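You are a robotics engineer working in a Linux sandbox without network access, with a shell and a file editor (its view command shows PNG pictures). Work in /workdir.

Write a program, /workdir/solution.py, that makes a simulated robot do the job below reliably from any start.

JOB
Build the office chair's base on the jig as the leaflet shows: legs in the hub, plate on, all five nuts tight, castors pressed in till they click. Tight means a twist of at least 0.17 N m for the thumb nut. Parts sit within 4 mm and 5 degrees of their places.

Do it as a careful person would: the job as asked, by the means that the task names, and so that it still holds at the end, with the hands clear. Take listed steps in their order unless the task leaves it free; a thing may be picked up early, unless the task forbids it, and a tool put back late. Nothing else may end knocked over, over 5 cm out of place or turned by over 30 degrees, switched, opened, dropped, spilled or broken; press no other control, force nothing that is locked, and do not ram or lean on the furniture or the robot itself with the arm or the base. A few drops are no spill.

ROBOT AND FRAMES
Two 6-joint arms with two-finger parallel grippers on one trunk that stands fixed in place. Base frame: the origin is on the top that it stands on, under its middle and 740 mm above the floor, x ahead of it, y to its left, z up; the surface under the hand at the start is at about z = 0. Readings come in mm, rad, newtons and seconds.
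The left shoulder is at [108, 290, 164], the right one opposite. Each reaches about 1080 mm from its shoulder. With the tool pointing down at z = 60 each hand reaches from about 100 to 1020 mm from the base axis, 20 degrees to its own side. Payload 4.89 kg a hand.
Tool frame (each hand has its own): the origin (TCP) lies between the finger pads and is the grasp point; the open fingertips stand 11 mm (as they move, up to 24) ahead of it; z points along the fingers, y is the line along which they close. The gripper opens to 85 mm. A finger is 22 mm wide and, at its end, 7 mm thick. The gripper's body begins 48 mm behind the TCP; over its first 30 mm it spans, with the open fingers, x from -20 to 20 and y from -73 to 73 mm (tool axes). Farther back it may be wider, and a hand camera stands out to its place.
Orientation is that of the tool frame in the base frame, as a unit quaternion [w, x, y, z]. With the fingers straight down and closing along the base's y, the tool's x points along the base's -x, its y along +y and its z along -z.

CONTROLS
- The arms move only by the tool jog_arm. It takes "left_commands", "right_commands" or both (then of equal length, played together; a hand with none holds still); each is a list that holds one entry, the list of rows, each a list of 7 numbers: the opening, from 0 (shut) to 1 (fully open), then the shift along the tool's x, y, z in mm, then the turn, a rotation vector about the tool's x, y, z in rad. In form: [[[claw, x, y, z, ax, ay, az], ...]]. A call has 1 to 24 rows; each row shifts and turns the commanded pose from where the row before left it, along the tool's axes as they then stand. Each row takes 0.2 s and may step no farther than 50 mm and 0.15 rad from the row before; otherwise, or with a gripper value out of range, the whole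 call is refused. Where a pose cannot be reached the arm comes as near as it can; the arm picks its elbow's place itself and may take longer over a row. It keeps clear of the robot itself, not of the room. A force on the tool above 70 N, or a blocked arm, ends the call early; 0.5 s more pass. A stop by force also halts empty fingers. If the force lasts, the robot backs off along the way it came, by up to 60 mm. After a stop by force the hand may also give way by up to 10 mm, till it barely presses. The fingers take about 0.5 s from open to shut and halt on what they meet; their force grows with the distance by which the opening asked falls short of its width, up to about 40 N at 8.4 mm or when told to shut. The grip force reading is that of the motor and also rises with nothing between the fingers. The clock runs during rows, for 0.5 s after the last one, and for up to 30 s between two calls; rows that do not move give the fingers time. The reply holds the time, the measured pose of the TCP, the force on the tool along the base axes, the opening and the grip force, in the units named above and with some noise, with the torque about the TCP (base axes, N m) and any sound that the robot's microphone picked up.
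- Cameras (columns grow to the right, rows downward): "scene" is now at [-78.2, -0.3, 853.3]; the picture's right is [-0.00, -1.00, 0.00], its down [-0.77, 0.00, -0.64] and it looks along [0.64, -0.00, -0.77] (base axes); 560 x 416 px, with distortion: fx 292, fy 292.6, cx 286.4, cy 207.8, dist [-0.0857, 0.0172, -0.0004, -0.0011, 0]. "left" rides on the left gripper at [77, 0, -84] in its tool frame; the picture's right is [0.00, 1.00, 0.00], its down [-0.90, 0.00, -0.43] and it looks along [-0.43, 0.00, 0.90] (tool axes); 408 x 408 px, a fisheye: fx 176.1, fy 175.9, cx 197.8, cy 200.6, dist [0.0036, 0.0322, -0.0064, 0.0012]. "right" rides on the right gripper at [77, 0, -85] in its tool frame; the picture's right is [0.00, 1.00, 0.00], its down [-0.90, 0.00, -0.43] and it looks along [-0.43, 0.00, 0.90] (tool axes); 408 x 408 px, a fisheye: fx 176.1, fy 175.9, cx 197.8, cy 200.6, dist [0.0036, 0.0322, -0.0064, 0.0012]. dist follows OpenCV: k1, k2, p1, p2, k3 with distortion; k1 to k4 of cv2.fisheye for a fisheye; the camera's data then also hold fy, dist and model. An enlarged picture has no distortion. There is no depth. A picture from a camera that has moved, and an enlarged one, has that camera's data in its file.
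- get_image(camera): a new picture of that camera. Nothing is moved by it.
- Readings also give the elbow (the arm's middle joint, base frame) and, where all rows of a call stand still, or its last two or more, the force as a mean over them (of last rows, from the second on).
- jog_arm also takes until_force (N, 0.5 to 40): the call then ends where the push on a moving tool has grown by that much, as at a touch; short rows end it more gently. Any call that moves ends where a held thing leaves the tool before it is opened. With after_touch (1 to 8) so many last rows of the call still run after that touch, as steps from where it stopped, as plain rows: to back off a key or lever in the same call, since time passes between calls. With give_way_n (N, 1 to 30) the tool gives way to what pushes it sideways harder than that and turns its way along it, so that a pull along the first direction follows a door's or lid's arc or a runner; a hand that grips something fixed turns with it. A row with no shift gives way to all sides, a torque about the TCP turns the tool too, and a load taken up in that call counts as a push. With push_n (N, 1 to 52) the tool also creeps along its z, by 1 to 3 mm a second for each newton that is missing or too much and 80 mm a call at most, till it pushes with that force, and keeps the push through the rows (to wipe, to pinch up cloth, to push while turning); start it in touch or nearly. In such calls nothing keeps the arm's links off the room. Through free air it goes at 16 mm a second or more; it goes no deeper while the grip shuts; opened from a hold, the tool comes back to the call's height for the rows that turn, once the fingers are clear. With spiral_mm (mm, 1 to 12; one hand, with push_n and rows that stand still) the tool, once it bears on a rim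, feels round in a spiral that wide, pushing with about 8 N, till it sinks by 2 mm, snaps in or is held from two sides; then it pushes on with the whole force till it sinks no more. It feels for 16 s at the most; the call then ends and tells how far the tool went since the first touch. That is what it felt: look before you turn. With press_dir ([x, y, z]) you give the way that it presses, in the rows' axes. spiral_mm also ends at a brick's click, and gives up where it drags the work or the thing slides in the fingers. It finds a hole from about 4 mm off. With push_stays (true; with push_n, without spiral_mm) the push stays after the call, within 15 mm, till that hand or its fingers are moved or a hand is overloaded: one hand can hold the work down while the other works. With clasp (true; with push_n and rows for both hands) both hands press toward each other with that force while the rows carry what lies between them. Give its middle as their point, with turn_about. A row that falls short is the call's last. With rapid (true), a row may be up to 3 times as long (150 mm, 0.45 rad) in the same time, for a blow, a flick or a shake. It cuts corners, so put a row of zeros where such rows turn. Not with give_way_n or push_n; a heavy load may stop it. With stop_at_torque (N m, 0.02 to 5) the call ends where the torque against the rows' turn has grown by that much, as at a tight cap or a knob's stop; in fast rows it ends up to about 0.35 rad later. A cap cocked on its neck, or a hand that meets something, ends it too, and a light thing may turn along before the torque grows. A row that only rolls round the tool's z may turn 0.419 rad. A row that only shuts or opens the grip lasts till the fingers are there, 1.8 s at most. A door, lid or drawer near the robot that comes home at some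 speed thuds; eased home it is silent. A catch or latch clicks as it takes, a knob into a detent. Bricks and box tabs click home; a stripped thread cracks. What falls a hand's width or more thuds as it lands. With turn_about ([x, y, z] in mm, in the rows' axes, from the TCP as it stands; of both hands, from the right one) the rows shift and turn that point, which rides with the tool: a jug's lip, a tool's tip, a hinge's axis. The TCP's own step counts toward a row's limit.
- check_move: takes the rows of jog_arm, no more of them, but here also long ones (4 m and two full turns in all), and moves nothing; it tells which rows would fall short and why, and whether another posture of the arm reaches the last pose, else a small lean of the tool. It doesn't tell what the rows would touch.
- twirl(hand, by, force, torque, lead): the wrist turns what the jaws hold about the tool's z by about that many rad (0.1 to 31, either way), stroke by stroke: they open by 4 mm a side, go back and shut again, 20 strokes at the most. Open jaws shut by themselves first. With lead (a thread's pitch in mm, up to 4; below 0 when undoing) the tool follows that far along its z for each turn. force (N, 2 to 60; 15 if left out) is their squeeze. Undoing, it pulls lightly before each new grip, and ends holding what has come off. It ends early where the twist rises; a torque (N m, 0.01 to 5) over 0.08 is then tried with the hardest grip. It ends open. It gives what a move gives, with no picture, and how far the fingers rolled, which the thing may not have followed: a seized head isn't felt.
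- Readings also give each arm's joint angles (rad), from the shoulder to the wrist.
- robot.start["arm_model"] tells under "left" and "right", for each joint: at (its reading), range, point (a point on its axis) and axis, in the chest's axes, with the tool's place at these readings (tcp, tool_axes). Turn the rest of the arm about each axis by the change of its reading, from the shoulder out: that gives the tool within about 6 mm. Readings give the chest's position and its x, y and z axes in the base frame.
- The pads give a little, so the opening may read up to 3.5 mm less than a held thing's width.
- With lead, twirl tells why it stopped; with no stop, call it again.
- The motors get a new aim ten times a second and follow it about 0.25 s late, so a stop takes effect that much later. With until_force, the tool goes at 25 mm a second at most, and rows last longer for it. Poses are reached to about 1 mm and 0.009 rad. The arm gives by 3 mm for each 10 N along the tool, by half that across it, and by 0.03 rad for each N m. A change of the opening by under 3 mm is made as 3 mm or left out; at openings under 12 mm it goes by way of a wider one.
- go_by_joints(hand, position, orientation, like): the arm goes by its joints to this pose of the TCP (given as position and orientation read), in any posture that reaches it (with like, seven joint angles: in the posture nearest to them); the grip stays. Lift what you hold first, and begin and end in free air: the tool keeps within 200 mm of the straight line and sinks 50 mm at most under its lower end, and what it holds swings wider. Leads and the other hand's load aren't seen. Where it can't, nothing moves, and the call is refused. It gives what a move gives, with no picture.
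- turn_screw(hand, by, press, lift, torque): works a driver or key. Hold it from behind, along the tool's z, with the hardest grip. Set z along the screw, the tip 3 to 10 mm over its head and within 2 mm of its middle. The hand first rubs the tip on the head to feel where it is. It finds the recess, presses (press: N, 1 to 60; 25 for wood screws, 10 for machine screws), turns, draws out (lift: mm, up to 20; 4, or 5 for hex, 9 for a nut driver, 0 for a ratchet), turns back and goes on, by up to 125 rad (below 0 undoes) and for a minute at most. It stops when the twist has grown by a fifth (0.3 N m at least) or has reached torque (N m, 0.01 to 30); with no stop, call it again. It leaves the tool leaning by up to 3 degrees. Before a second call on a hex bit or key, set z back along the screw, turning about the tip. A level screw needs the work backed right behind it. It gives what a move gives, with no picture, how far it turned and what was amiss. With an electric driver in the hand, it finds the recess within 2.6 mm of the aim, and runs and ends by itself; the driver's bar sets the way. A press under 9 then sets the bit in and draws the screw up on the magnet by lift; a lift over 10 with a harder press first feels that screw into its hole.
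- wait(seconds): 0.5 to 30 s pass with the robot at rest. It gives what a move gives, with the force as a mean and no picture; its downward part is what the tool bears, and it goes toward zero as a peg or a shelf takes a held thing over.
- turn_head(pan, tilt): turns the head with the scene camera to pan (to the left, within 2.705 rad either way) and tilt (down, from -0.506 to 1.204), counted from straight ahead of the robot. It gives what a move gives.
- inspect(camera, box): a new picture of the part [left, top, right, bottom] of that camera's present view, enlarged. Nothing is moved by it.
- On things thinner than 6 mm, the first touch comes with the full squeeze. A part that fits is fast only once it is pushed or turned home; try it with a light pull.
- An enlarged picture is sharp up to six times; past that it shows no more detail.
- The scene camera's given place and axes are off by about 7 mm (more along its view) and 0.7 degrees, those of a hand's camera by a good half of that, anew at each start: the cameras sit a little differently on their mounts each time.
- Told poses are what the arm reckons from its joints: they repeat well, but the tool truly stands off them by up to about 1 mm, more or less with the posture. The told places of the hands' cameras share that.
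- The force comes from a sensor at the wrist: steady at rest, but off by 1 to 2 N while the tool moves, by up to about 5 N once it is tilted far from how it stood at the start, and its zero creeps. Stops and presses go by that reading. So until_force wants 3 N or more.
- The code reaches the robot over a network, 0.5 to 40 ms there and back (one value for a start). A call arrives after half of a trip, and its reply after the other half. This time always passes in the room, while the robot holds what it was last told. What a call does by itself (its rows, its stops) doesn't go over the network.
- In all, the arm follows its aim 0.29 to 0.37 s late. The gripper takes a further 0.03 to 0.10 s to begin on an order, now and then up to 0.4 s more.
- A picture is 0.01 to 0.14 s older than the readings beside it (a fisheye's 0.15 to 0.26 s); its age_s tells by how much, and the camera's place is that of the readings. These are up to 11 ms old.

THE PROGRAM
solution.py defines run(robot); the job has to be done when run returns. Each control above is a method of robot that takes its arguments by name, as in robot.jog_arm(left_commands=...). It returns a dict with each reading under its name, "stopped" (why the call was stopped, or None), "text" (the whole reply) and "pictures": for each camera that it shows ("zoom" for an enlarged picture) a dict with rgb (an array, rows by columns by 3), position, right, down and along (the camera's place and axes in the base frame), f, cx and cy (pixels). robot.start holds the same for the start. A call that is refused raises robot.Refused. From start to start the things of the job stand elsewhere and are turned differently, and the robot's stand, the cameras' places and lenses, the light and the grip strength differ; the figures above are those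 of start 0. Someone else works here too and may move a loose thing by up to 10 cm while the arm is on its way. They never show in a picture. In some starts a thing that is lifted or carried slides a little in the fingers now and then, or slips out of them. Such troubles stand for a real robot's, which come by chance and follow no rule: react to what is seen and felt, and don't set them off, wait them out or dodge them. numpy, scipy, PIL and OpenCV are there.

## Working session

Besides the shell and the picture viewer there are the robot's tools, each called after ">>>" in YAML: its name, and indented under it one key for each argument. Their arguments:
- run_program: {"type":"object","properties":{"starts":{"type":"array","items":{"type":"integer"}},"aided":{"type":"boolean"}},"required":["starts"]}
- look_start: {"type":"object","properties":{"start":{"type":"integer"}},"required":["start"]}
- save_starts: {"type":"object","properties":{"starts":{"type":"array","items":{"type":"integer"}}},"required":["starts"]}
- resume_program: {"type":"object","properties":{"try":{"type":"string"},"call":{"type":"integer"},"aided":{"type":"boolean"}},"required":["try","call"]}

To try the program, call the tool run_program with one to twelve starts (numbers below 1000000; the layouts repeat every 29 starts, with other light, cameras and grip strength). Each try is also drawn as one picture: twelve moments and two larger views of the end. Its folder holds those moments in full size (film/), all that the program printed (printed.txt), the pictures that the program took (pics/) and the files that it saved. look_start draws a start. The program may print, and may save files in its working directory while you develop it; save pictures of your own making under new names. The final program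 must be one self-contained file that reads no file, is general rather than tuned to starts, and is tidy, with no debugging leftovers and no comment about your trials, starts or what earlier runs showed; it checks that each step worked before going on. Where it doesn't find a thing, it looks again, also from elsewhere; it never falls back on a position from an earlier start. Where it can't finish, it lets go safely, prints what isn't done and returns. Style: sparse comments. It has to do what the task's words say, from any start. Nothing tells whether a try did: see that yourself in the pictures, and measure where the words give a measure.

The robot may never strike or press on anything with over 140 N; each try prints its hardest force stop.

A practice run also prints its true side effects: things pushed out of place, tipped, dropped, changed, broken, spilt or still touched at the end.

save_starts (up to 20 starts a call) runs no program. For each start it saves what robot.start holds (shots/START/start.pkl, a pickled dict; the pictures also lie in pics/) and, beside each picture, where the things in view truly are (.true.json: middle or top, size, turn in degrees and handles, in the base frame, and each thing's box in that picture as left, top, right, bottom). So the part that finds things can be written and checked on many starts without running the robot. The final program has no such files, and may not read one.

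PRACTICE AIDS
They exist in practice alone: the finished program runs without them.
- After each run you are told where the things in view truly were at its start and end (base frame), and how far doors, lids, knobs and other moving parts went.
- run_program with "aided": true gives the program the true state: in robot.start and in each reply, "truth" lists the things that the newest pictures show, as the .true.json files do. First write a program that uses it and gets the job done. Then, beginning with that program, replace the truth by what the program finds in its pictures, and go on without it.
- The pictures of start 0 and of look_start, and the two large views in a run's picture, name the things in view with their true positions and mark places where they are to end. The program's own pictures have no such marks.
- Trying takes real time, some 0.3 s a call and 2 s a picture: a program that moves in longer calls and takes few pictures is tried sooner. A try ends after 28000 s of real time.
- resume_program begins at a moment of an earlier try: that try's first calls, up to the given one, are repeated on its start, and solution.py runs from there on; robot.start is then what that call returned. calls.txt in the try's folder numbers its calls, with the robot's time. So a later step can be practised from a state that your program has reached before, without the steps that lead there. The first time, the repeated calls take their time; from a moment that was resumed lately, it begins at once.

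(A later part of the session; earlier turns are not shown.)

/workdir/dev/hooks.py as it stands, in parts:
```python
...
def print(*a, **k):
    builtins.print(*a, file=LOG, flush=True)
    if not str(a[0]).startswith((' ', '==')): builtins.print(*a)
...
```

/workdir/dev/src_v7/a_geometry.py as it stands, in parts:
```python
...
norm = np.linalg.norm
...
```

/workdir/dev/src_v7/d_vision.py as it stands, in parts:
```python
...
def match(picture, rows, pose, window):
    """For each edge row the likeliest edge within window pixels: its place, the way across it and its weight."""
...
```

```bash
cd /workdir/dev; awk '/== castor 5/,0' ../runs/045_start44/log.txt | cut -c1-235 | head -100
```

```text
== castor 5 call 662 t=2133.8 real 2179 missing [0, 0, 0, 0]
    study castor [666, 668] [ 1.  -0.4 -1.3 -2.  -0.2 -0.4] 0.81 145 | est-true [-0.7  0.   0.7] yaw -62.0 tilt 90
    recognise castor [666, 668] -> [807.9 274.6  24.9] ypr [-62.2   0.3  90. ] 0.79 136 | est-true [-0.6 -0.   0.8] yaw -62.0 tilt 90 4.0s
  take #668 left castor at [800.3 248.   24.7] cost 10.8 w 53.5 g [26.1  6.2 37.1] ypr [-50.7 -23.9 116.3] to seat [409.6 144.   82.7] ypr [24.  0.  0.]
    glance castor [671] [0.2 0.1 0.6 0.3 0.4 0.3] 0.77 70 | est-true [-0.5  0.1  1.4] yaw -62.0 tilt 90
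    grip #673 w=53.2 F=[-2.4, 0.5, 2.0] T=[-0.16, -0.24, -0.24]
   -> width 53.2
  swivel #673 
   -> False F [-2.4, 0.5, 2.0] T [-0.16, -0.24, -0.24]
  insert #674 
    #675 t=2169.4 jog_arm {} p=[773.7, 216.9, 381.6] F=[-1.6, 0.5, 2.0] w=0.0 g=32.0 ['heard: thud', 'stopped in row 15 (left hand): the held thing left the tool']
castor 5: the left arm was stopped: stopped in row 15 (left hand): the held thing left the tool; the commanded pose is now the measured one
  look_at #675 [773.7 216.9   0. ] 300
    recognise castor [678] -> [896.5 252.   20.5] ypr [-99.6  45.    0.1] 0.86 103 | est-true [-1.2 -0.3  1.7] yaw -100.0 tilt 45 2.1s
    study castor [681, 683] [ 0.2 -0.6 -0.7 -0.1  0.8 -0.1] 0.79 134 | est-true [-1.  -0.8  1. ] yaw -100.0 tilt 45
    recognise castor [681, 683] -> [896.6 250.8  18. ] ypr [-99.8  42.7  -0.1] 0.80 134 | est-true [-1.1 -1.4  0.4] yaw -100.0 tilt 45 4.3s
  take #683 left castor at [892.  224.2  19. ] cost 1.7 w 48.0 g [ 8.1  0.  41.8] ypr [  0. -30. 180.] to seat [409.6 144.   82.7] ypr [144.   0.   0.]
    glance castor [685] [ 0.   0.1  0.2  0.  -0.  -0.1] 0.78 50 | est-true [-1.  -0.7  1.2] yaw -100.0 tilt 45
    grip #687 w=48.0 F=[-0.9, -0.1, 1.3] T=[0.01, -0.11, -0.02]
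   -> width 48.0
  swivel #687 
   -> False F [-0.9, -0.1, 1.3] T [0.01, -0.11, -0.02]
  insert #688 
    #689 t=2196.9 jog_arm {} p=[918.8, 266.1, 122.4] F=[0.0, -0.7, 0.3] w=0.0 g=33.7 ['heard: thud', 'stopped in row 7 (left hand): the held thing left the tool']
castor 5: the left arm was stopped: stopped in row 7 (left hand): the held thing left the tool; the commanded pose is now the measured one
  look_at #689 [918.8 266.1   0. ] 300
    #690 t=2199.4 jog_arm {} p=[864.4, 320.4, 215.0] F=[0.2, -0.3, 0.0] w=85.1 g=0.0 ['heard: thud']
    check_sockets castor [692] [ 1.1 -0.3  0.9 -0.9  2.2  0.2] 0.31 -33 | est-true [ 15.7 287.2   9.7] yaw -143.0 tilt 0
    check_sockets castor [692] [ 0.1 -0.6  0.4  0.9 -2.2  2.2] 0.17 -70 | est-true [ 19.7 291.4   9.2] yaw -143.0 tilt 0
    check_sockets castor [692] [-0.7 -0.9  1.   0.2  0.2  4.7] 0.19 -61 | est-true [-274.3 -112.7    9.8] yaw 72.0 tilt 0
    check_sockets castor [692] [ 0.2 -0.   0.9 -0.  -1.8  1.1] 0.21 -59 | est-true [ -0.6 299.1   9.7] yaw -143.0 tilt 0
    recognise castor [693] -> [664.3 208.2  96.6] ypr [-18.7   5.9   2.8] 0.33 -16 | est-true [-16.3 -52.6  11.4] yaw 72.0 tilt 0 3.1s
    recognise castor [694] -> [709.4 282.8 145.3] ypr [ 55.9  82.3 163.4] 0.80 41 | est-true [ 4.3 14.1 21. ] yaw 72.0 tilt 0 7.0s
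    study castor [698, 701] [-0.   1.4 -3.3 -0.3  2.2 -3. ] 0.40 -14 | est-true [ 4.3 15.4 17.6] yaw 72.0 tilt 0
    recognise castor [698, 701] -> [690.6 221.7 135.5] ypr [ 73.6 -24.9 178.3] 0.43 -8 | est-true [-2.4 -6.3 24.7] yaw 72.0 tilt 0 5.9s
  look_at #701 [524.4 235.2   0. ] 280
    recognise castor [705] -> [667.4 293.3 106.5] ypr [24.5 81.2 20.6] 0.24 -20 | est-true [-12.   42.7 -12.6] yaw 72.0 tilt 0 4.2s
    recognise castor [706] -> [571.3 317.1  48.3] ypr [   2.5  -21.5 -179.1] 0.24 -46 | est-true [-104.1   65.5  -64.1] yaw 72.0 tilt 0 4.4s
    recognise castor [707] -> [554.7 327.3  46.9] ypr [-90.6 -17.1   1.4] 0.24 -36 | est-true [-146.9   60.8  -31.1] yaw 72.0 tilt 0 3.0s
    recognise castor [708] -> [694.5 232.9 155.3] ypr [-110.3   60.5  174.9] 0.73 14 | est-true [ -5.8 -13.3  26.5] yaw 72.0 tilt 0 5.8s
    recognise castor [709] -> [504.7 323.7  44. ] ypr [-170.   -30.5  179.6] 0.25 -40 | est-true [-222.8   66.2  -64.2] yaw 72.0 tilt 0 3.1s
  look_at #709 [284.4 235.2   0. ] 280
    recognise castor [712] -> [653.9 220.2  72.5] ypr [ 166.8   64.6 -179.1] 0.30 -31 | est-true [-38.8 -35.  -55.8] yaw 72.0 tilt 0 5.3s
    recognise castor [713] -> [533.2 -25.7  82.3] ypr [-151.   -35.    -1.8] 0.60 3 | est-true [132.7 138.1   7.3] yaw -143.0 tilt 0 3.8s
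    recognise castor [714] -> [570.9 144.6 133.7] ypr [-18.   67.2 -18.7] 0.99 6 | est-true [-105.  -110.1   20.2] yaw 72.0 tilt 0 3.8s
    study castor [719, 721] [ 0.  -0.6  2.  -2.5 -0.6  2. ] 0.07 -168 | est-true [-105.  -110.7   22.2] yaw 72.0 tilt 0
    recognise castor [719, 721] -> [638.8 180.3  41.7] ypr [-96.5  70.1   8.3] 0.12 -94 | est-true [-67.7 -96.7 -72.7] yaw 72.0 tilt 0 3.8s
  look_at #721 [524.4 235.2   0. ] 280
    recognise castor [725] -> [557.7 316.8  38.1] ypr [   2.3  -37.9 -179.5] 0.24 -46 | est-true [-115.9   65.1  -66.6] yaw 72.0 tilt 0 3.1s
    recognise castor [726] -> [504.1 319.6  28.7] ypr [-177.1  -52.   177.8] 0.22 -51 | est-true [-224.2   65.9  -69.2] yaw 72.0 tilt 0 3.3s
    recognise castor [727] -> [694.2 232.6 154.9] ypr [-110.2   60.9  175.3] 0.72 15 | est-true [ -5.9 -13.5  26.2] yaw 72.0 tilt 0 6.5s
    recognise castor [728] -> [433.8 311.3  57.3] ypr [  12.8   -4.3 -178.2] 0.25 -42 | est-true [-246.4   63.6  -62.2] yaw 72.0 tilt 0 3.1s
    recognise castor [729] -> [752.7 293.5  89.8] ypr [-179.9  -50.7 -179.6] 0.39 -5 | est-true [24.3 40.3 -8.8] yaw 72.0 tilt 0 3.5s
  look_at #729 [284.4 235.2   0. ] 280
    recognise castor [733] -> [706.2 168.3  40.5] ypr [-174.1    4.8   92.6] 0.43 -3 | est-true [-16.5 -67.9 -64.1] yaw 72.0 tilt 0 3.1s
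    recognise castor [734] -> [546.4 -69.    0.2] ypr [135.6  -6.1  -0.8] 0.41 -4 | est-true [137.5 110.3 -80.7] yaw -143.0 tilt 0 4.4s
    recognise castor [735] -> [672.7 124.8  87.6] ypr [169.7  30.4   2.1] 0.54 -1 | est-true [ -54.7 -122.8   -8.1] yaw 72.0 tilt 0 4.0s
    recognise castor [736] -> [ 446.9 -139.    94.1] ypr [106.1  27.7   2. ] 0.29 -18 | est-true [44.2 53.7 -0.4] yaw -143.0 tilt 0 4.1s
  look_at #736 [524.3  -4.8   0. ] 280
  look_at #739 [284.3  -4.8   0. ] 280
    check_sockets castor [743] [-0.5  0.4  0.6  0.4  1.3  3.2] 0.16 -69 | est-true [ 14.1 294.    3.4] yaw -143.0 tilt 0
    check_sockets castor [743] [-1.1  0.1 -0.3 -2.2  0.6  0.7] 0.19 -61 | est-true [  9.2 291.7   2.5] yaw -143.0 tilt 0
    check_sockets castor [743] [ 1.3 -0.1  0.7  0.6 -0.2 -0.9] 0.16 -67 | est-true [ 20.8 288.9   9.5] yaw -143.0 tilt 0
    check_sockets castor [743] [-0.4  0.   0.   1.2 -0.2  1.9] 0.17 -65 | est-true [ 15.  290.4   2.8] yaw -143.0 tilt 0
    recognise castor [744] -> [490.5  76.  147.6] ypr [-26.3 -37.  173. ] 0.39 -12 | est-true [118.  228.8  42.6] yaw -143.0 tilt 0 4.1s
    recognise castor [745] -> [680.7 -72.4   3.5] ypr [ 29.8 -75.9  11.8] 0.39 -5 | est-true [-26.7 181.7 -74.5] yaw -72.0 tilt 0 3.3s
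    recognise castor [746] -> [421.  100.4  13.7] ypr [-128.1  -38.3    1.3] 0.40 -10 | est-true [ 22.3 264.6 -61. ] yaw -143.0 tilt 0 3.2s
    recognise castor [747] -> [ 672.9 -184.6   81.7] ypr [ 63.3 -63.3   3.4] 0.18 -52 | est-true [-27.7  71.7   6.1] yaw -72.0 tilt 0 4.2s
  look_at #747 [524.4 475.2   0. ] 280
    recognise castor [752] -> [711.6  93.1  23. ] ypr [149.6  40.6  -1.7] 0.76 15 | est-true [ -13.4 -146.4  -77.6] yaw 72.0 tilt 0 4.2s
    recognise castor [753] -> [702.4 262.6 161.2] ypr [  72.    42.1 -177.7] 0.75 31 | est-true [ 1.3 11.9 31.7] yaw 72.0 tilt 0 5.0s
  look_at #753 [284.4 475.2   0. ] 280
    check_sockets castor [756] [-0.2 -0.4 -0.4  0.   0.5  0.6] 0.22 -51 | est-true [-276.   -96.9    2.4] yaw 72.0 tilt 0
    check_sockets castor [756] [ 0.4 -0.6 -0.2 -0.4  0.1  0.5] 0.21 -52 | est-true [-268.5 -117.5    8.5] yaw 72.0 tilt 0
    check_sockets castor [756] [-0.6 -0.2  0.5 -0.4 -0.9 -0.6] 0.21 -51 | est-true [-272.  -118.7    9.3] yaw 72.0 tilt 0
    check_sockets castor [756] [-0.  -0.8 -0.3 -0.5  1.8  0.1] 0.19 -61 | est-true [-278.8  -91.3    8.5] yaw 72.0 tilt 0
  look_at #756 [764.4 235.2   0. ] 280
    recognise castor [760] -> [455.  337.   94.8] ypr [-90.2  22.3 179.1] 0.22 -42 | est-true [-246.4   72.7  -32.3] yaw 72.0 tilt 0 2.9s
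    recognise castor [761] -> [524.8 318.2 132.1] ypr [ -90.3   25.6 -177.2] 0.28 -24 | est-true [-175.4   55.3    4.3] yaw 72.0 tilt 0 3.0s
    recognise castor [762] -> [457.1  65.4  92.4] ypr [59.6 26.7 -0.5] 0.51 6 | est-true [ 74.3 255.3  -1.6] yaw -143.0 tilt 0 4.0s
  look_at #762 [764.3  -4.8   0. ] 280
    recognise castor [766] -> [650.7 -76.8  79.9] ypr [-60.2  -6.6   1.6] 0.35 -15 | est-true [-39.  171.6  -0.9] yaw -72.0 tilt 0 5.1s
  look_at #766 [ 524.3 -244.8    0. ] 280
    recognise castor [769] -> [779.1 -36.1 144.3] ypr [ -82.    50.6 -174.6] 0.43 -4 | est-true [-106.4  -26.9   14.8] yaw 0.0 tilt 0 2.9s
    recognise castor [770] -> [ 684.  -229.   143.4] ypr [-83.5  88.3  -9.5] 0.72 16 | est-true [-8.7 16.2 21.9] yaw -72.0 tilt 0 5.1s
    recognise castor [771] -> [ 424.8 -143.3  145.1] ypr [-149.7   87.2  -14.1] 0.47 0 | est-true [14.4  9.9 24. ] yaw -143.0 tilt 0 5.8s
  look_at #771 [ 284.3 -244.8    0. ] 280
    recognise castor [774] -> [ 685.6 -127.4   88.1] ypr [-165.4   30.9    1.7] 0.76 12 | est-true [-38.6 130.4  -7.9] yaw -72.0 tilt 0 3.9s
    recognise castor [775] -> [  85.1 -380.3   -2.4] ypr [-0.1 19.3  0.5] 0.29 -38 | est-true [-285.8 -213.4  -93. ] yaw -143.0 tilt 0 2.1s
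    recognise castor [776] -> [483.1 102.2  98.8] ypr [-118.    34.1    4.9] 0.31 -17 | est-true [ 72.9 245.9   1.3] yaw -143.0 tilt 0 4.7s
  look_at #776 [764.4 475.2   0. ] 280
  look_at #779 [ 764.3 -244.8    0. ] 280
    recognise castor [784] -> [446.1 -62.1  97.8] ypr [-60.7  45.9   3.4] 0.55 9 | est-true [62.6 80.3 -5.3] yaw -143.0 tilt 0 4.1s
  look_at #784 [ 524.3 -484.8    0. ] 280
    recognise castor [788] -> [ 700.  -274.1  161.3] ypr [-72.   43.  178.1] 0.81 34 | est-true [  1.9 -11.9  31.7] yaw -72.0 tilt 0 5.1s
  make_room #788 cost 32.2
  slide_leaflet #788 
  take #788 left leaflet at [264.  -34.4 131.6] 
    grip #792 w=2.9 F=[1.5, -0.7, 0.4] T=[0.11, 0.18, -0.08]
   -> width 2.9
```

```bash
cd /workdir/dev; cat > reclog.py <<'E'
import sys,re,numpy as np,collections
D=collections.defaultdict(list)
for f in sys.argv[1:]:
    for l in open(f):
        m=re.match(r'\s+recognise (.*?) \[(.*?)\] -> \[(.*?)\] ypr \[.*?\] (\S+) (\S+) \| est-true \[(.*?)\]',l)
        if not m: continue
        e=np.linalg.norm([float(v) for v in m.group(6).split()]); sh=float(m.group(4)); ev=float(m.group(5)); z=float(m.group(3).split()[2])
        if sh>0.48: D[m.group(1),len(m.group(2).split(',')),e<14].append((sh,ev,z,e,f.split('/')[-2]))
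for k in sorted(D):
    a=np.array([d[:4] for d in D[k]]); print(k,len(a),'share',np.percentile(a[:,0],[0,2,10,50,100]).round(2),'ev',np.percentile(a[:,1],[0,1,3,10,50,90,100]).round(0))
    if not k[2]: print('    ',[(d[0],int(d[1]),int(d[2]),int(d[3]),d[4][-7:]) for d in D[k] if 'start44' not in d[4]][:14])
E
python3 reclog.py ../runs/039*/log.txt ../runs/040*/log.txt ../runs/045*/log.txt; sed -n '/^def fit/,/^def search/p' src/d_vision.py | tail -32
```

```text
('castor', 1, np.False_) 24 share [0.49 0.49 0.52 0.72 0.99] ev [-1. -0.  1.  4. 12. 38. 63.]
     [(0.56, 17, 51, 30, 'start10'), (0.59, 10, 126, 107, 'start16'), (0.49, 7, 26, 26, 'start16'), (0.57, 11, 23, 16, '_start3'), (0.54, 11, 54, 53, 'start34'), (0.57, 7, 144, 209, 'start34'), (0.97, 20, 0, 274, 'start34'), (0.5, 6, 53, 34, 'start29'), (0.73, 63, 21, 25, '_start9')]
('castor', 1, np.True_) 199 share [0.5  0.66 0.76 0.83 0.94] ev [  9.  33.  46.  60.  85.  98. 110.]
('castor', 2, np.False_) 8 share [0.5  0.5  0.5  0.51 0.55] ev [17. 17. 17. 18. 20. 31. 37.]
     []
('castor', 2, np.True_) 340 share [0.65 0.73 0.77 0.83 0.9 ] ev [ 34.  93. 109. 127. 154. 167. 184.]
('clamp plate', 1, np.True_) 37 share [0.68 0.8  0.87 0.94 1.  ] ev [ 35.  38.  43.  50.  81. 107. 116.]
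('clamp plate', 2, np.True_) 38 share [0.89 0.91 0.94 0.97 1.  ] ev [191. 196. 204. 212. 226. 236. 239.]
('leg', 1, np.False_) 1 share [0.49 0.49 0.49 0.49 0.49] ev [7. 7. 7. 7. 7. 7. 7.]
     [(0.49, 7, 14, 729, 'start12')]
('leg', 1, np.True_) 190 share [0.73 0.76 0.81 0.89 0.99] ev [ 52.  66.  84.  93. 116. 139. 144.]
('leg', 2, np.False_) 1 share [0.51 0.51 0.51 0.51 0.51] ev [26. 26. 26. 26. 26. 26. 26.]
     [(0.51, 26, 87, 15, 'start31')]
('leg', 2, np.True_) 196 share [0.49 0.76 0.83 0.89 0.95] ev [ 16.  90. 151. 178. 208. 227. 241.]
('thumb nut', 1, np.True_) 249 share [0.51 0.52 0.54 0.9  0.98] ev [ 2.  3.  3.  5. 25. 29. 31.]
('thumb nut', 2, np.True_) 205 share [0.56 0.65 0.72 0.78 0.92] ev [16. 21. 23. 27. 33. 40. 53.]
                               for picture, rows, found, across, _, _ in views])

    for window in windows:
        views = []
        for picture in pictures:
            rows = picture.edges(shape, pose, scenery)
            if len(rows) >= 12:
                scale = picture.scale(pivot[:3, 3])
                width = max(2.0, window * scale)
                views.append((picture, rows, *match(picture, rows, pose, width),
                              np.tile([width, 0.3 + 0.15 * scale, min(1.0, 30 / len(rows))], (len(rows), 1))))
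        if not views:
            return Fit(pose, 0.0, -np.inf)
        weights = np.concatenate([view[4] for view in views])
        width, error, share = np.vstack([view[5] for view in views]).T
        for _ in range(3):
            miss = misses(numbers)
            slopes = np.transpose([(misses(numbers + 1e-3 * step) - miss) / 1e-3 for step in np.eye(len(slack))])
            trust = weights * share / error ** 2 / (1 + (3 * miss / width) ** 2)
            numbers -= np.linalg.solve(slopes.T * trust @ slopes + np.eye(len(slack)), slopes.T * trust @ miss + numbers)
        pose = pivot @ twist(numbers[:6] * slack[:6]) @ start
        if mount_slack is not None:
            for picture in pictures:
                picture.mount = picture.mount @ twist(numbers[6:] * slack[6:])
            miss, numbers[6:] = misses(np.r_[numbers[:6], np.zeros(6)]), 0
        else:
            miss = misses(numbers)
    met = np.sqrt(weights) * (abs(miss) < 2 * error)
    return Fit(pose, float(met.mean()), float((met - 0.45).sum() - (numbers ** 2).sum()))


def search(shape, poses, pictures, span, step, scenery=(), count=4):
```

```bash
cd /workdir/dev; for s in 6 7 44; do grep -B22 "does not go into" ../runs/045_start$s/log.txt | cut -c1-250; echo; done
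```

```text
    #649 t=2048.7 jog_arm {'until_force': 5} p=[581.6, -155.4, 138.6] F=[1.2, 1.0, 2.9] w=56.3 g=35.6 ['stopped in row 5 (left hand): TOUCH']
    #650 t=2056.0 jog_arm {'push_n': 10, 'spiral_mm': 4} p=[579.9, -152.2, 129.4] F=[0.9, 1.3, 0.5] w=56.3 g=35.5 ['the left tool went since the first touch: [-1.9, 3.0, -9.2]', 'stopped in row 6 (left hand): it sank and bears again, or is held from 
    fitted castor [651] [ 0.1 -0.3  0.3 -0.5 -0.7 -0.5] 0.59 22 | est-true [-0.5  2.5  0.1] yaw -24.0 tilt 6
    fitted castor [651] [ 2.8  4.2 -0.7 -1.3  0.1  1.9] 0.52 -1 | est-true [-0.3  1.5 -1.3] yaw -24.0 tilt 6
    fitted castor [651] [ 2.   3.  -1.2  3.5 -0.1  1.3] 0.57 12 | est-true [-1.4 -1.6  6.3] yaw -24.0 tilt 6
    fitted castor [651] [-1.1 -3.  -0.1 -1.1 -0.2  0.1] 0.62 29 | est-true [ 0.2  4.2 -1.2] yaw -24.0 tilt 6
    fitted castor [651] [-1.  -1.8 -1.5  6.4  2.2  0.9] 0.57 12 | est-true [-1.9 -0.9  6.7] yaw -24.0 tilt 6
    fitted castor [655] [-0.3 -0.2 -0.2 -0.   0.9  0.2] 0.23 -38 | est-true [-1.5  0.1 12.2] yaw -25.0 tilt 7
    fitted castor [655] [ 1.9  3.   0.2 -1.9  0.8  2.5] 0.64 25 | est-true [ 0.3  3.8 -1.9] yaw -25.0 tilt 7
    fitted castor [655] [-0.4 -0.6  0.4 -1.2 -0.7 -1.1] 0.53 16 | est-true [ -6.8 -10.6  -5.2] yaw -25.0 tilt 7
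    fitted castor [655] [-0.5 -1.2 -0.8  1.   0.6  0.2] 0.71 41 | est-true [-1.6  0.5  2.3] yaw -25.0 tilt 7
    fitted castor [655] [ 0.2  1.4  0.2  3.   0.9 -0.8] 0.47 3 | est-true [-3.1 -2.8  8.8] yaw -25.0 tilt 7
    fitted castor [657] [ 0.2  0.  -0.1  0.1  0.1 -0. ] 0.74 47 | est-true [-0.8  0.3  1.7] yaw -26.0 tilt 8
    hover leg [657] [ 2.3 -1.1 -0.  -0.  -0.   0.2] 0.95 26 | est-true [ 1.4 -0.7  1.8] yaw -143.0 tilt 0
    #659 t=2070.9 jog_arm {'until_force': 5} p=[582.8, -158.6, 151.5] F=[0.8, 0.0, 2.2] w=56.8 g=35.6 ['stopped in row 4 (left hand): TOUCH']
    #660 t=2088.1 jog_arm {'push_n': 10, 'spiral_mm': 4} p=[582.9, -158.4, 151.3] F=[-1.6, 1.7, 9.4] w=56.3 g=33.7 ['the left tool went since the first touch: [0.0, 0.2, -0.1]']
    fitted castor [661] [-0.1  0.4 -0.8 -0.4 -0.1  0.4] 0.69 38 | est-true [-2.   1.7  0.7] yaw -24.0 tilt 9
    fitted castor [664] [ 0.   0.2  0.3  0.3 -0.9 -0.6] 0.71 42 | est-true [-1.3  1.8  0.7] yaw -26.0 tilt 10
    hover leg [664] [ 2.4 -1.2 -0.   0.  -0.   0.2] 0.78 15 | est-true [1.6 0.1 1.8] yaw -143.0 tilt 0
    #666 t=2093.5 jog_arm {'until_force': 5} p=[583.3, -159.9, 151.3] F=[0.9, 0.3, 2.0] w=56.3 g=34.5 ['stopped in row 3 (left hand): TOUCH']
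    #667 t=2110.7 jog_arm {'push_n': 10, 'spiral_mm': 4} p=[583.4, -160.4, 151.1] F=[3.0, 1.5, 7.6] w=56.0 g=32.5 ['the left tool went since the first touch: [-0.1, -0.4, -0.1]']
    fitted castor [668] [-0.4 -0.2 -0.7 -0.6  1.1  0.2] 0.68 37 | est-true [-1.9  2.1 -1. ] yaw -25.0 tilt 12
castor 4: the castor does not go into its seat

  take #435 left castor at [642.1 207.4  24.8] cost 10.0 w 53.5 g [ 9.7 29.4 45.3] ypr [ 67.8  20.7 130.9] to seat [1019.2   -3.9   82.7] ypr [0.2 0.  0. ]
    glance castor [437] [ 0.   0.2 -0.1  0.   0.   0. ] 0.82 81 | est-true [ 1.1 -0.4  0.7] yaw -164.0 tilt 90
    grip #439 w=53.3 F=[0.1, -2.2, -0.1] T=[0.11, 0.03, -0.12]
   -> width 53.3
  swivel #439 
   -> False F [0.1, -2.2, -0.1] T [0.11, 0.03, -0.12]
  insert #440 
    fitted castor [444] [ 2.8  0.   1.8  0.1 -0.4  0.7] 0.89 56 | est-true [-0.7 -0.7  1.5] yaw 0.0 tilt 0
    hover leg [444] [-0.7 -1.2  0.   0.  -0.  -0. ] 0.21 -21 | est-true [1.3 0.6 1.9] yaw -1.0 tilt 0
    #446 t=1593.3 jog_arm {'until_force': 5} p=[1026.4, 26.1, 148.9] F=[0.6, 0.1, 2.1] w=53.3 g=48.7 ['stopped in row 5 (left hand): TOUCH']
    #447 t=1603.2 jog_arm {'push_n': 10, 'spiral_mm': 4} p=[1027.0, 22.7, 136.2] F=[0.3, -0.2, 2.0] w=53.3 g=49.2 ['the left tool went since the first touch: [0.6, -3.6, -12.6]', 'stopped in row 6 (left hand): it sank and bears again, or is held from
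    fitted castor [448] [-0.8 -1.1  1.1 -2.7  0.2 -2.1] 0.81 47 | est-true [ 0.8 -0.4  1.7] yaw -6.0 tilt 4
    fitted castor [451] [-0.3  0.3  0.2 -0.5  0.5 -0.4] 0.82 61 | est-true [-0.1 -0.7  1.2] yaw -1.0 tilt 2
    hover leg [451] [-0.9 -0.7 -0.   0.  -0.  -0.1] 0.22 -18 | est-true [1.1 2.1 1.8] yaw -1.0 tilt 0
    #453 t=1609.3 jog_arm {'until_force': 5} p=[1026.1, 25.3, 149.2] F=[0.3, 0.1, 2.1] w=53.3 g=49.3 ['stopped in row 5 (left hand): TOUCH']
    #454 t=1614.9 jog_arm {'push_n': 10, 'spiral_mm': 4} p=[1023.9, 23.3, 137.9] F=[-0.7, -0.3, 1.7] w=53.3 g=48.6 ['the left tool went since the first touch: [-2.3, -2.2, -11.1]', 'stopped in row 6 (left hand): it sank and bears again, or is held fr
    fitted castor [455] [-0.8 -1.1  1.  -2.4  0.4 -1.6] 0.80 50 | est-true [-0.5 -0.5  1.4] yaw -3.0 tilt 4
    fitted castor [458] [-0.2  0.1 -0.2 -0.2  0.1 -0.4] 0.81 60 | est-true [-0.7 -0.4  1.7] yaw -1.0 tilt 2
    hover leg [458] [ 0.  -0.7 -0.   0.  -0.  -0.1] 0.22 -18 | est-true [2.  1.2 1.8] yaw -1.0 tilt 0
    #460 t=1621.0 jog_arm {'until_force': 5} p=[1026.1, 24.9, 149.9] F=[0.4, 0.2, 1.5] w=53.3 g=48.3 ['stopped in row 5 (left hand): TOUCH']
    #461 t=1627.8 jog_arm {'push_n': 10, 'spiral_mm': 4} p=[1023.8, 23.1, 137.0] F=[-0.3, 0.4, -0.3] w=53.3 g=48.3 ['the left tool went since the first touch: [-2.2, -1.9, -12.7]', 'stopped in row 6 (left hand): it sank and bears again, or is held fr
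    fitted castor [462] [ 0.  -0.9  0.3 -1.6  0.2 -1.1] 0.79 55 | est-true [ 0.  -0.9  1.3] yaw -3.0 tilt 3
castor 1: the castor does not go into its seat

    fitted castor [468] [ 0.   0.4  0.5 -3.2  0.6  1.7] 0.52 9 | est-true [-1.6 -3.9  6.9] yaw 0.0 tilt 10
    fitted castor [468] [-0.   0.7 -0.1 -1.6  1.7  2.5] 0.59 25 | est-true [-1.7  5.2 -2.3] yaw 0.0 tilt 10
    fitted castor [468] [ 0.1  2.1  0.1  2.2  1.5 -0.1] 0.30 -32 | est-true [ -1.5 -22.4  -6. ] yaw 0.0 tilt 10
    fitted castor [468] [-0.1  2.6 -1.5  4.7  0.   0.6] 0.54 10 | est-true [-1.7 -5.7  7.7] yaw 0.0 tilt 10
    fitted castor [471] [ 0.3 -0.7 -0.1 -1.1 -0.2  0.7] 0.54 13 | est-true [-1.   3.6 -3.4] yaw 1.0 tilt 16
    fitted castor [471] [-0.1  1.4  0.6 -3.8  2.   1. ] 0.55 14 | est-true [-1.5  3.9 -4. ] yaw 1.0 tilt 16
    fitted castor [471] [ 0.5  4.3  0.7 -5.  -0.3  0.7] 0.53 0 | est-true [-1.3 -1.6  4.2] yaw 1.0 tilt 16
    fitted castor [471] [ 0.7 -0.7  1.3 -2.6  0.7  1.3] 0.45 -2 | est-true [ -1.  -14.3  -4.6] yaw 1.0 tilt 16
    fitted castor [471] [-0.3 -0.8  0.2 -1.6 -1.4 -0.9] 0.38 -14 | est-true [ -2.3 -20.6  -1.8] yaw 1.0 tilt 16
    hover leg [471] [-0.5 -0.6  0.   0.   0.   0.2] 0.83 35 | est-true [-0.3 -0.5  1.9] yaw 0.0 tilt 0
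    #473 t=1682.4 jog_arm {'until_force': 5} p=[885.9, 1.3, 138.8] F=[3.5, -0.2, -0.6] w=56.8 g=38.9 ['stopped in row 6 (left hand): TOUCH']
    #474 t=1699.6 jog_arm {'push_n': 10, 'spiral_mm': 4} p=[886.3, 1.4, 138.3] F=[3.4, 2.5, 6.3] w=56.8 g=38.4 ['the left tool went since the first touch: [0.4, -0.1, -0.4]']
    fitted castor [475] [-0.2 -0.8 -0.2 -1.4  1.6  0.4] 0.54 10 | est-true [-1.1  3.2 -4.3] yaw -1.0 tilt 17
    fitted castor [475] [-0.3  1.8  0.1 -2.6  1.5 -0.5] 0.57 20 | est-true [-1.3  4.  -5.4] yaw -1.0 tilt 17
    fitted castor [475] [ 0.1  2.8 -0.1 -1.4 -0.5 -1.1] 0.69 34 | est-true [-1.1  1.9 -3. ] yaw -1.0 tilt 17
    fitted castor [475] [-0.6 -2.6  1.  -4.7  0.7 -1.2] 0.60 26 | est-true [-1.3  4.5 -5.6] yaw -1.0 tilt 17
    fitted castor [475] [ 0.7  3.   1.  -3.1 -0.5  0.6] 0.51 4 | est-true [-0.9 -2.4  5.6] yaw -1.0 tilt 17
    fitted castor [478] [ 0.1  0.1  0.4 -0.1 -0.6 -0.5] 0.71 42 | est-true [-1.7  2.5 -2. ] yaw 0.0 tilt 13
    hover leg [478] [-0.3 -2.9  0.1 -0.   0.   0.1] 0.83 35 | est-true [-0.1 -1.8  1.9] yaw -1.0 tilt 0
    #480 t=1708.8 jog_arm {'until_force': 5} p=[886.3, -0.5, 139.3] F=[2.7, -0.8, -0.2] w=56.8 g=37.6 ['stopped in row 6 (left hand): TOUCH']
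    #481 t=1726.1 jog_arm {'push_n': 10, 'spiral_mm': 4} p=[885.8, -0.6, 139.2] F=[4.3, -1.3, 7.1] w=56.8 g=38.6 ['the left tool went since the first touch: [-0.6, -0.1, -0.2]']
    fitted castor [482] [-0.   0.1 -0.  -0.3  0.5 -0.1] 0.71 41 | est-true [-1.7  2.6 -2.5] yaw 0.0 tilt 12
castor 1: the castor does not go into its seat
```

```bash
cd /workdir/dev; wc -l src/*.py; cat src/e_arm.py
```

```text
   81 src/a_geometry.py
  103 src/b_shapes.py
  134 src/c_models.py
  198 src/d_vision.py
  299 src/e_arm.py
  249 src/f_bench.py
  117 src/g_grasps.py
  590 src/h_job.py
 1771 total


# ---------------------------------------------------------------- the arms

TOOL_LENGTH = 242.0
JOINT_LOW = np.array([-2.2, -1.2, 0.25, 0.25, 0.4, -3.0])
JOINT_HIGH = np.array([1.5, 1.7, 2.65, 3.0, np.pi - 0.4, 3.0])
SHOULDER_ROOM = 28.0
PLAY = 12.0
BACK = 50.0
HOME = (-0.05, -0.35, 1.75, 1.4, np.pi / 2, 0)
CAMERA = frame((77, 0, -84.5), [[0, -0.9026, -0.4305], [1, 0, 0], [0, -0.4305, 0.9026]])


def fingertip(width):
    """How far the fingertips stand ahead of the TCP at an opening."""
    return np.sqrt(57.15 ** 2 - (width / 2 - 4.9) ** 2) - 32


def hand_balls(width):
    """The gripper and its camera as balls (x, y, z, radius) in the tool frame."""
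    half, tip = width / 2, fingertip(width)
    finger = [(x, half + 3.7, tip - z, 3.7) for x in (-7.5, 0, 7.5) for z in (3.5, 10, 17, 24, 31)]
    finger += [(x, half + 9.5, tip - z, 3.7) for x in (-4, 4) for z in (11, 19, 27)]
    finger += [(x, half + y, tip - z, r) for x in (-6, 6) for y, z, r in ((10, 38, 8), (17, 45, 9), (24, 52, 10))]
    finger += [(0, 0.55 * half + 30, tip - 72, 21), (0, 59, -62 - 0.62 * half, 11), (0, 0.3 * half + 12, -68, 21), (0, 42, -92, 24)]
    body = [(0, 0, -105, 42), (0, 0, -145, 46), (0, 0, -190, 46), (79, 0, -97, 25), (53, 0, -115, 16)]
    body += [(-43, y, z, 14.5) for y in (-5, 5) for z in (-91, -112)]
    return np.vstack([finger, np.array(finger) * (1, -1, 1, 1), body])


def spin(axis, angles):
    return Rotation.from_rotvec(np.outer(angles, np.eye(3)["xyz".index(axis)])).as_matrix()


class Linkage:
    """One arm's kinematics. The left arm is the mirror image of the right."""

    def __init__(self, side):
        self.mirror = np.diag([1.0, -1.0 if side == "left" else 1.0, 1.0, 1.0])
        self.shoulder = np.array([60.0, -420.0, 164.0])

    def _points(self, q):
        def out(angle, length):
            return length * np.c_[np.sin(angle), 0 * angle, np.cos(angle)]
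        elbow = out(q[:, 1], 425)
        wrist = elbow + out(q[:, 1] + q[:, 2], 392)
        return elbow, wrist, wrist + out(q[:, 1] + q[:, 2] - q[:, 3] + np.pi / 2, 100) + (0, 134, 0)

    def forward(self, q):
        swing = spin("z", q[:, 0])
        poses = np.tile(np.eye(4), (len(q), 1, 1))
        poses[:, :3, :3] = (swing @ spin("y", q[:, 1] + q[:, 2] - q[:, 3]) @ spin("x", np.pi / 2 - q[:, 4])
                            @ DOWN[:3, :3] @ spin("z", q[:, 5]))
        poses[:, :3, 3] = self.shoulder + (swing @ self._points(q)[2][..., None])[..., 0] + TOOL_LENGTH * poses[:, :3, 2]
        return self.mirror @ poses @ self.mirror

    def solve(self, poses):
        """Joint angles for a stack of tool poses, and which of them lie within the joints' ranges."""
        poses = self.mirror @ poses @ self.mirror
        x, y, z = (poses[:, :3, 3] - TOOL_LENGTH * poses[:, :3, 2] - self.shoulder).T
        radius = np.maximum(np.hypot(x, y), 135)
        q1 = np.arctan2(y, x) - np.arcsin(134 / radius)
        local = spin("z", -q1) @ poses[:, :3, :3]
        pitch, roll = np.arctan2(-local[:, 0, 2], -local[:, 2, 2]), np.arcsin(np.clip(-local[:, 1, 2], -1, 1))
        out, up = np.sqrt(radius ** 2 - 134 ** 2) - 100 * np.cos(pitch), z + 100 * np.sin(pitch)
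        q3 = np.arccos(np.clip((out ** 2 + up ** 2 - 425 ** 2 - 392 ** 2) / (2 * 425 * 392), -1, 1))
        q2 = np.arctan2(out, up) - np.arctan2(392 * np.sin(q3), 425 + 392 * np.cos(q3))
        rest = DOWN[:3, :3] @ spin("x", roll) @ spin("y", -pitch) @ local
        q = np.c_[q1, q2, q3, q2 + q3 - pitch, np.pi / 2 + roll, np.arctan2(rest[:, 1, 0], rest[:, 0, 0])]
        return q, np.all((q > JOINT_LOW) & (q < JOINT_HIGH), axis=1)

    def balls(self, q):
        """The links as balls (x, y, z, radius) from the shoulder out, for a stack of joint angles."""
        elbow, wrist, hand = self._points(q)
        y = np.array([0, 1, 0])
        links = [(0 * elbow + k * y, 75) for k in (70, 138)]
        links += [(k * elbow + 138 * y, 52) for k in np.linspace(0.15, 0.75, 8)] + [(0.93 * elbow + 138 * y, 86)]
        links += [(elbow + k * y, 62) for k in (10, 60)] + [(0.87 * elbow + 0.13 * wrist + 7 * y, 58)]
        links += [(elbow + k * (wrist - elbow) + 7 * y, 42) for k in np.linspace(0.25, 0.9, 6)]
        links += [(wrist - 5 * y, 62)] + [(wrist + k * y, 46) for k in (60, 134)] + [(hand, 50), (1.5 * hand - 0.5 * (wrist + 134 * y), 42)]
        centres = np.stack([centre for centre, _ in links], 1) @ np.swapaxes(spin("z", q[:, 0]), 1, 2) + self.shoulder
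        return np.dstack([carry(self.mirror, centres), np.tile([radius for _, radius in links], (len(q), 1))])


def placed(pose, balls):
    centres = carry(pose, balls[:, :3])
    return np.concatenate([centres, np.broadcast_to(balls[:, 3:], (*centres.shape[:-1], 1))], -1)


def gap(balls, things, most=25.0):
    """How far each ball is from the nearest thing, up to most."""
    gaps = np.full(len(balls), most)
    reach = balls[:, 3] + most
    for thing in things:
        corners = carry(thing.pose, thing.shape.corners)
        near = np.flatnonzero(balls[:, 2] - reach < corners[:, 2].max())
        for k in (1, 0):
            near = near[abs(balls[near, k] - balls[near, k].clip(corners[:, k].min(), corners[:, k].max())) < reach[near]]
        if len(near):
            distance = thing.shape.distance(carry(inv(thing.pose), balls[near, :3]), reach[near])
            gaps[near] = np.minimum(gaps[near], distance - balls[near, 3])
    return gaps


def between(a, b, shares):
    step = untwist(inv(a) @ b)
    return np.array([a @ twist(share * step) for share in shares])


def detours(start, end, clear):
    """Ways between two postures, from trees of clear steps grown at random from both."""
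    chance, trees = np.random.default_rng(0), ([[start]], [[end]])
    for k in range(300):
        own, other = trees[k % 2], trees[1 - k % 2]
        way = own[chance.integers(len(own))]
        q = way[-1] + chance.normal(0, 0.25, 6) + (0, -0.1, 0, -0.1, 0, 0)
        if clear([way[-1], q]):
            own.append([*way, q])
            way = own[-1] + min(other, key=lambda way: norm(way[-1] - q))[::-1]
            yield way[::-1] if k % 2 else way


class Arm(Linkage):
    """Moves one arm, and knows what it holds."""

    def __init__(self, bench, side):
        super().__init__(side)
        self.bench, self.side = bench, side
        self.aim, self.claw = self.pose, 1.0
        self.mount = np.eye(4)
        self.parked = Thing(PARKED, self.mirror)
        self.load, self.hold, self.grasp = None, None, None

    def read(self, name):
        return self.bench.reading[f"{self.side}_{name}"]

    @property
    def pose(self):
        w, x, y, z = self.read("orientation")
        return frame(self.read("position"), Rotation.from_quat([x, y, z, w]).as_matrix())

    @property
    def joints(self):
        return np.delete(self.read("joint angles"), 2)

    @property
    def width(self):
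        return float(np.clip(self.read("gripper_width"), 0, 85))

    @property
    def holding(self):
        return self.load is not None and self.width > self.grasp.width / 2

    @property
    def other(self):
        return next(arm for arm in self.bench.arms if arm is not self)

    def body(self):
        return np.vstack([self.balls(self.joints[None])[0], placed(self.pose, hand_balls(self.width))])

    def clearance(self, poses, width, things, load=None, most=25.0):
        """The least gap at each tool pose, the links' gaps counting half; minus infinity where it is out of reach."""
        q, reached = self.solve(poses)
        hand = hand_balls(width) if load is None else np.vstack([hand_balls(width), load])
        links, hands = self.balls(q[reached]) + (0, 0, 0, 4), placed(poses[reached], hand)
        found = [share * gap(balls.reshape(-1, 4), [*things, self.other.parked], most / share).reshape(balls.shape[:2])
                 for balls, share in ((links, 0.5), (hands, 1.0))]
        found += [norm(hands[..., :3] - links[:, [k], :3], axis=2) - hands[..., 3] - links[:, [k], 3] - SHOULDER_ROOM for k in range(6)]
        # Bent far inward, the gripper's wide side would meet the wrist.
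        found.append(300 * (2.47 + 0.3 * np.sin(q[reached, 5:] - 1) ** 4 - q[reached, 4:5]))
        gaps = np.full(len(poses), -np.inf)
        gaps[reached] = np.hstack(found).min(1)
        return gaps

    def jog(self, poses, rest=0, **options):
        """Plays one row to each pose and then some rows at rest; gives the reason if it was stopped."""
        poses = [self.aim, *poses]
        poses += [poses[-1]] * rest
        rows = [[self.claw, *map(float, untwist(inv(a) @ b))] for a, b in zip(poses, poses[1:])]
        for first in range(0, len(rows), 24):
            stopped = self.bench.call("jog_arm", **{f"{self.side}_commands": [rows[first:first + 24]]}, **options)["stopped"]
            if stopped:
                break
        distance, angle = apart(poses[-1], self.pose)
        astray = stopped or {"push_n", "give_way_n"} & set(options) or distance > 2.5 or angle > 1.2
        self.aim = self.pose if astray else between(poses[-1], self.pose, [0.5])[0]
        return stopped

    def line(self, goal, stride=20.0, rest=0, **options):
        distance, angle = apart(self.aim, goal)
        count = int(max(distance / stride, angle / 5)) + 1
        return self.jog(between(self.aim, goal, np.arange(1, count + 1) / count), rest, **options)

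    def press(self, force, poses=(), **options):
        """Pushes straight down, at rest or on the way through some poses."""
        return self.jog(poses, rest=0 if len(poses) else 6, push_n=force, press_dir=[-float(value) for value in self.aim[2, :3]], **options)

    def weigh(self):
        """The upward force on the tool at rest."""
        self.jog([], rest=3)
        return self.read("ft_force")[2]

    def grip(self, width):
        self.claw = float(np.clip(width / 85, 0, 1))
        self.jog([], rest=1)

    def back_off(self):
        self.line(self.aim @ shift(z=-BACK), stride=12, rest=2)

    def let_go(self):
        thing, self.load = self.load, None
        thing.pose = self.pose @ self.hold
        self.grip(max(self.width, self.grasp.width) + PLAY)
        self.back_off()
        return thing

    def check_load(self):
        if not self.holding:
            raise Trouble(f"the {self.side} hand has lost its load")

    def route(self, goal):
        """Tool poses for a clear way to the goal: an arc if there is one, else a way round."""
        things = [thing for thing in self.bench.things if thing is not self.load]
        load = None if self.load is None else placed(self.hold, self.load.shape.skin())
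        width = max(self.width, 85 * self.claw)
        start, end = self.solve(np.array([self.aim, goal]))[0].clip(JOINT_LOW + 1e-3, JOINT_HIGH - 1e-3)
        ends = self.forward(np.array([start, end]))
        at_ends = self.clearance(ends, width, things, load)

        def clear(way, room):
            poses = self.forward(np.vstack([self._stretch(a, b)[0] for a, b in zip(way, way[1:])]))
            gone = norm(poses[:, None, :3, 3] - ends[:, :3, 3], axis=2)
            return np.all(self.clearance(poses, width, things, load) >= np.minimum(room, (at_ends + room / 120 * gone).min(1) - 1.5))

        raised = np.array([0, -1, 0, -1, 0, 0])
        arcs = [[start, start + a * raised, end + b * raised, end]
                for a, b in sorted(itertools.product((0, 0.08, 0.18, 0.32, 0.5), repeat=2), key=sum)]
        for room in (18, 6):
            way = next((way for way in itertools.chain(arcs, detours(start, end, lambda way: clear(way, room))) if clear(way, room)), None)
            if way is not None:
                return [pose for a, b in zip(way, way[1:]) if abs(a - b).max() > 1e-6 for pose in self.forward(self._stretch(a, b)[1])]
        raise Trouble(f"the {self.side} arm has no clear way")

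    def _stretch(self, a, b):
        """Joint angles from a to b: close together for checking, and one to a row, eased at both ends."""
        poses = self.forward(np.linspace(a, b, 21))
        steps = np.array([apart(first, second) for first, second in zip(poses, poses[1:])]).max(0) * 20
        size = max(steps[0] / (32 if self.load else 42), steps[1] / 7.5, abs(a - b).max() / 0.16)
        count = int(size) + 3
        pace = np.minimum(1, np.minimum(np.arange(count) + 1, count - np.arange(count)) / 2.5)
        return np.linspace(a, b, int(3 * size) + 3)[1:], a + np.outer(np.cumsum(pace) / pace.sum(), b - a)

    def travel(self, goal):
        """Through free air to the goal, and to rest there."""
        self.other.make_way()
        stopped = self.jog(self.route(goal), rest=2)
        if not stopped and apart(self.aim, goal)[0] > 0.5:
            stopped = self.line(goal, rest=2)
        if stopped:
            raise Trouble(f"the {self.side} arm was stopped: {stopped}")

    def make_way(self):
        home = self.forward(np.array([HOME]))[0]
        if apart(self.pose, home)[0] > 30 and self.jog(self.route(home)):
            raise Trouble(f"the {self.side} arm could not make way")

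    def regard(self, point, distance, tilt=0, unlike=None):
        """Brings the camera this far from the point, at about this tilt and on another side than unlike, if it can."""
        views = [(a, t, r, d) for t in (0, 15, 30, 45) for a in range(0, 360 if t else 1, 45)
                 for r in range(0, 360, 45) for d in (1, 1.3, 1.7)]
        poses = np.array([shift(*point) @ turn("z", a) @ turn("y", t) @ turn("z", r) @ DOWN @ shift(-77, 0, 84.5 - d * distance)
                          for a, t, r, d in views])
        eyes = carry(poses, CAMERA[:3, 3])
        tilts, distances = np.array(views)[:, [1, 3]].T
        costs = norm((self.solve(poses)[0] - self.joints) * (2, 2, 2, 1, 1, 0.6), axis=1) + abs(tilts - tilt) / 12 + 6 * distances
        if unlike is not None:
            costs += 100 * (unit(eyes - point) @ unit(unlike - point) > np.cos(np.radians(24)))
        costs[self.clearance(poses, 85, self.bench.things) < 12] = np.inf
        for k in np.argsort(costs)[:np.sum(costs < np.inf)]:
            if not any(thing.hides(point[None] + (0, 0, 25), eyes[k])[0] for thing in self.bench.things if thing.shape is LEAFLET):
                self.claw = 1.0
                self.travel(poses[k])
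                return True
        return False

    def picture(self, point=None, radius=0.0):
        """The hand camera's whole view, or the part around a point, enlarged."""
        if point is None:
            data = self.bench.call("get_image", camera=self.side)["pictures"][self.side]
        else:
            lens = self.bench.lenses[self.side]
            x, y, z = carry(inv(self.pose @ CAMERA @ self.mount), point)
            middle = (lens["cx"], lens["cy"]) + lens["f"] * np.arctan2(np.hypot(x, y), z) * unit([x, y])
            half = np.clip(lens["f"] * np.arctan(radius / norm([x, y, z])), 34, 130)
            middle = middle.clip(half, len(lens["rgb"]) - half)
            corners = [int(value) for value in np.r_[middle - half, middle + half]]
            data = self.bench.call("inspect", camera=self.side, box=corners)["pictures"]["zoom"]
        return Picture(data, self.mount, self.bench.body())
```

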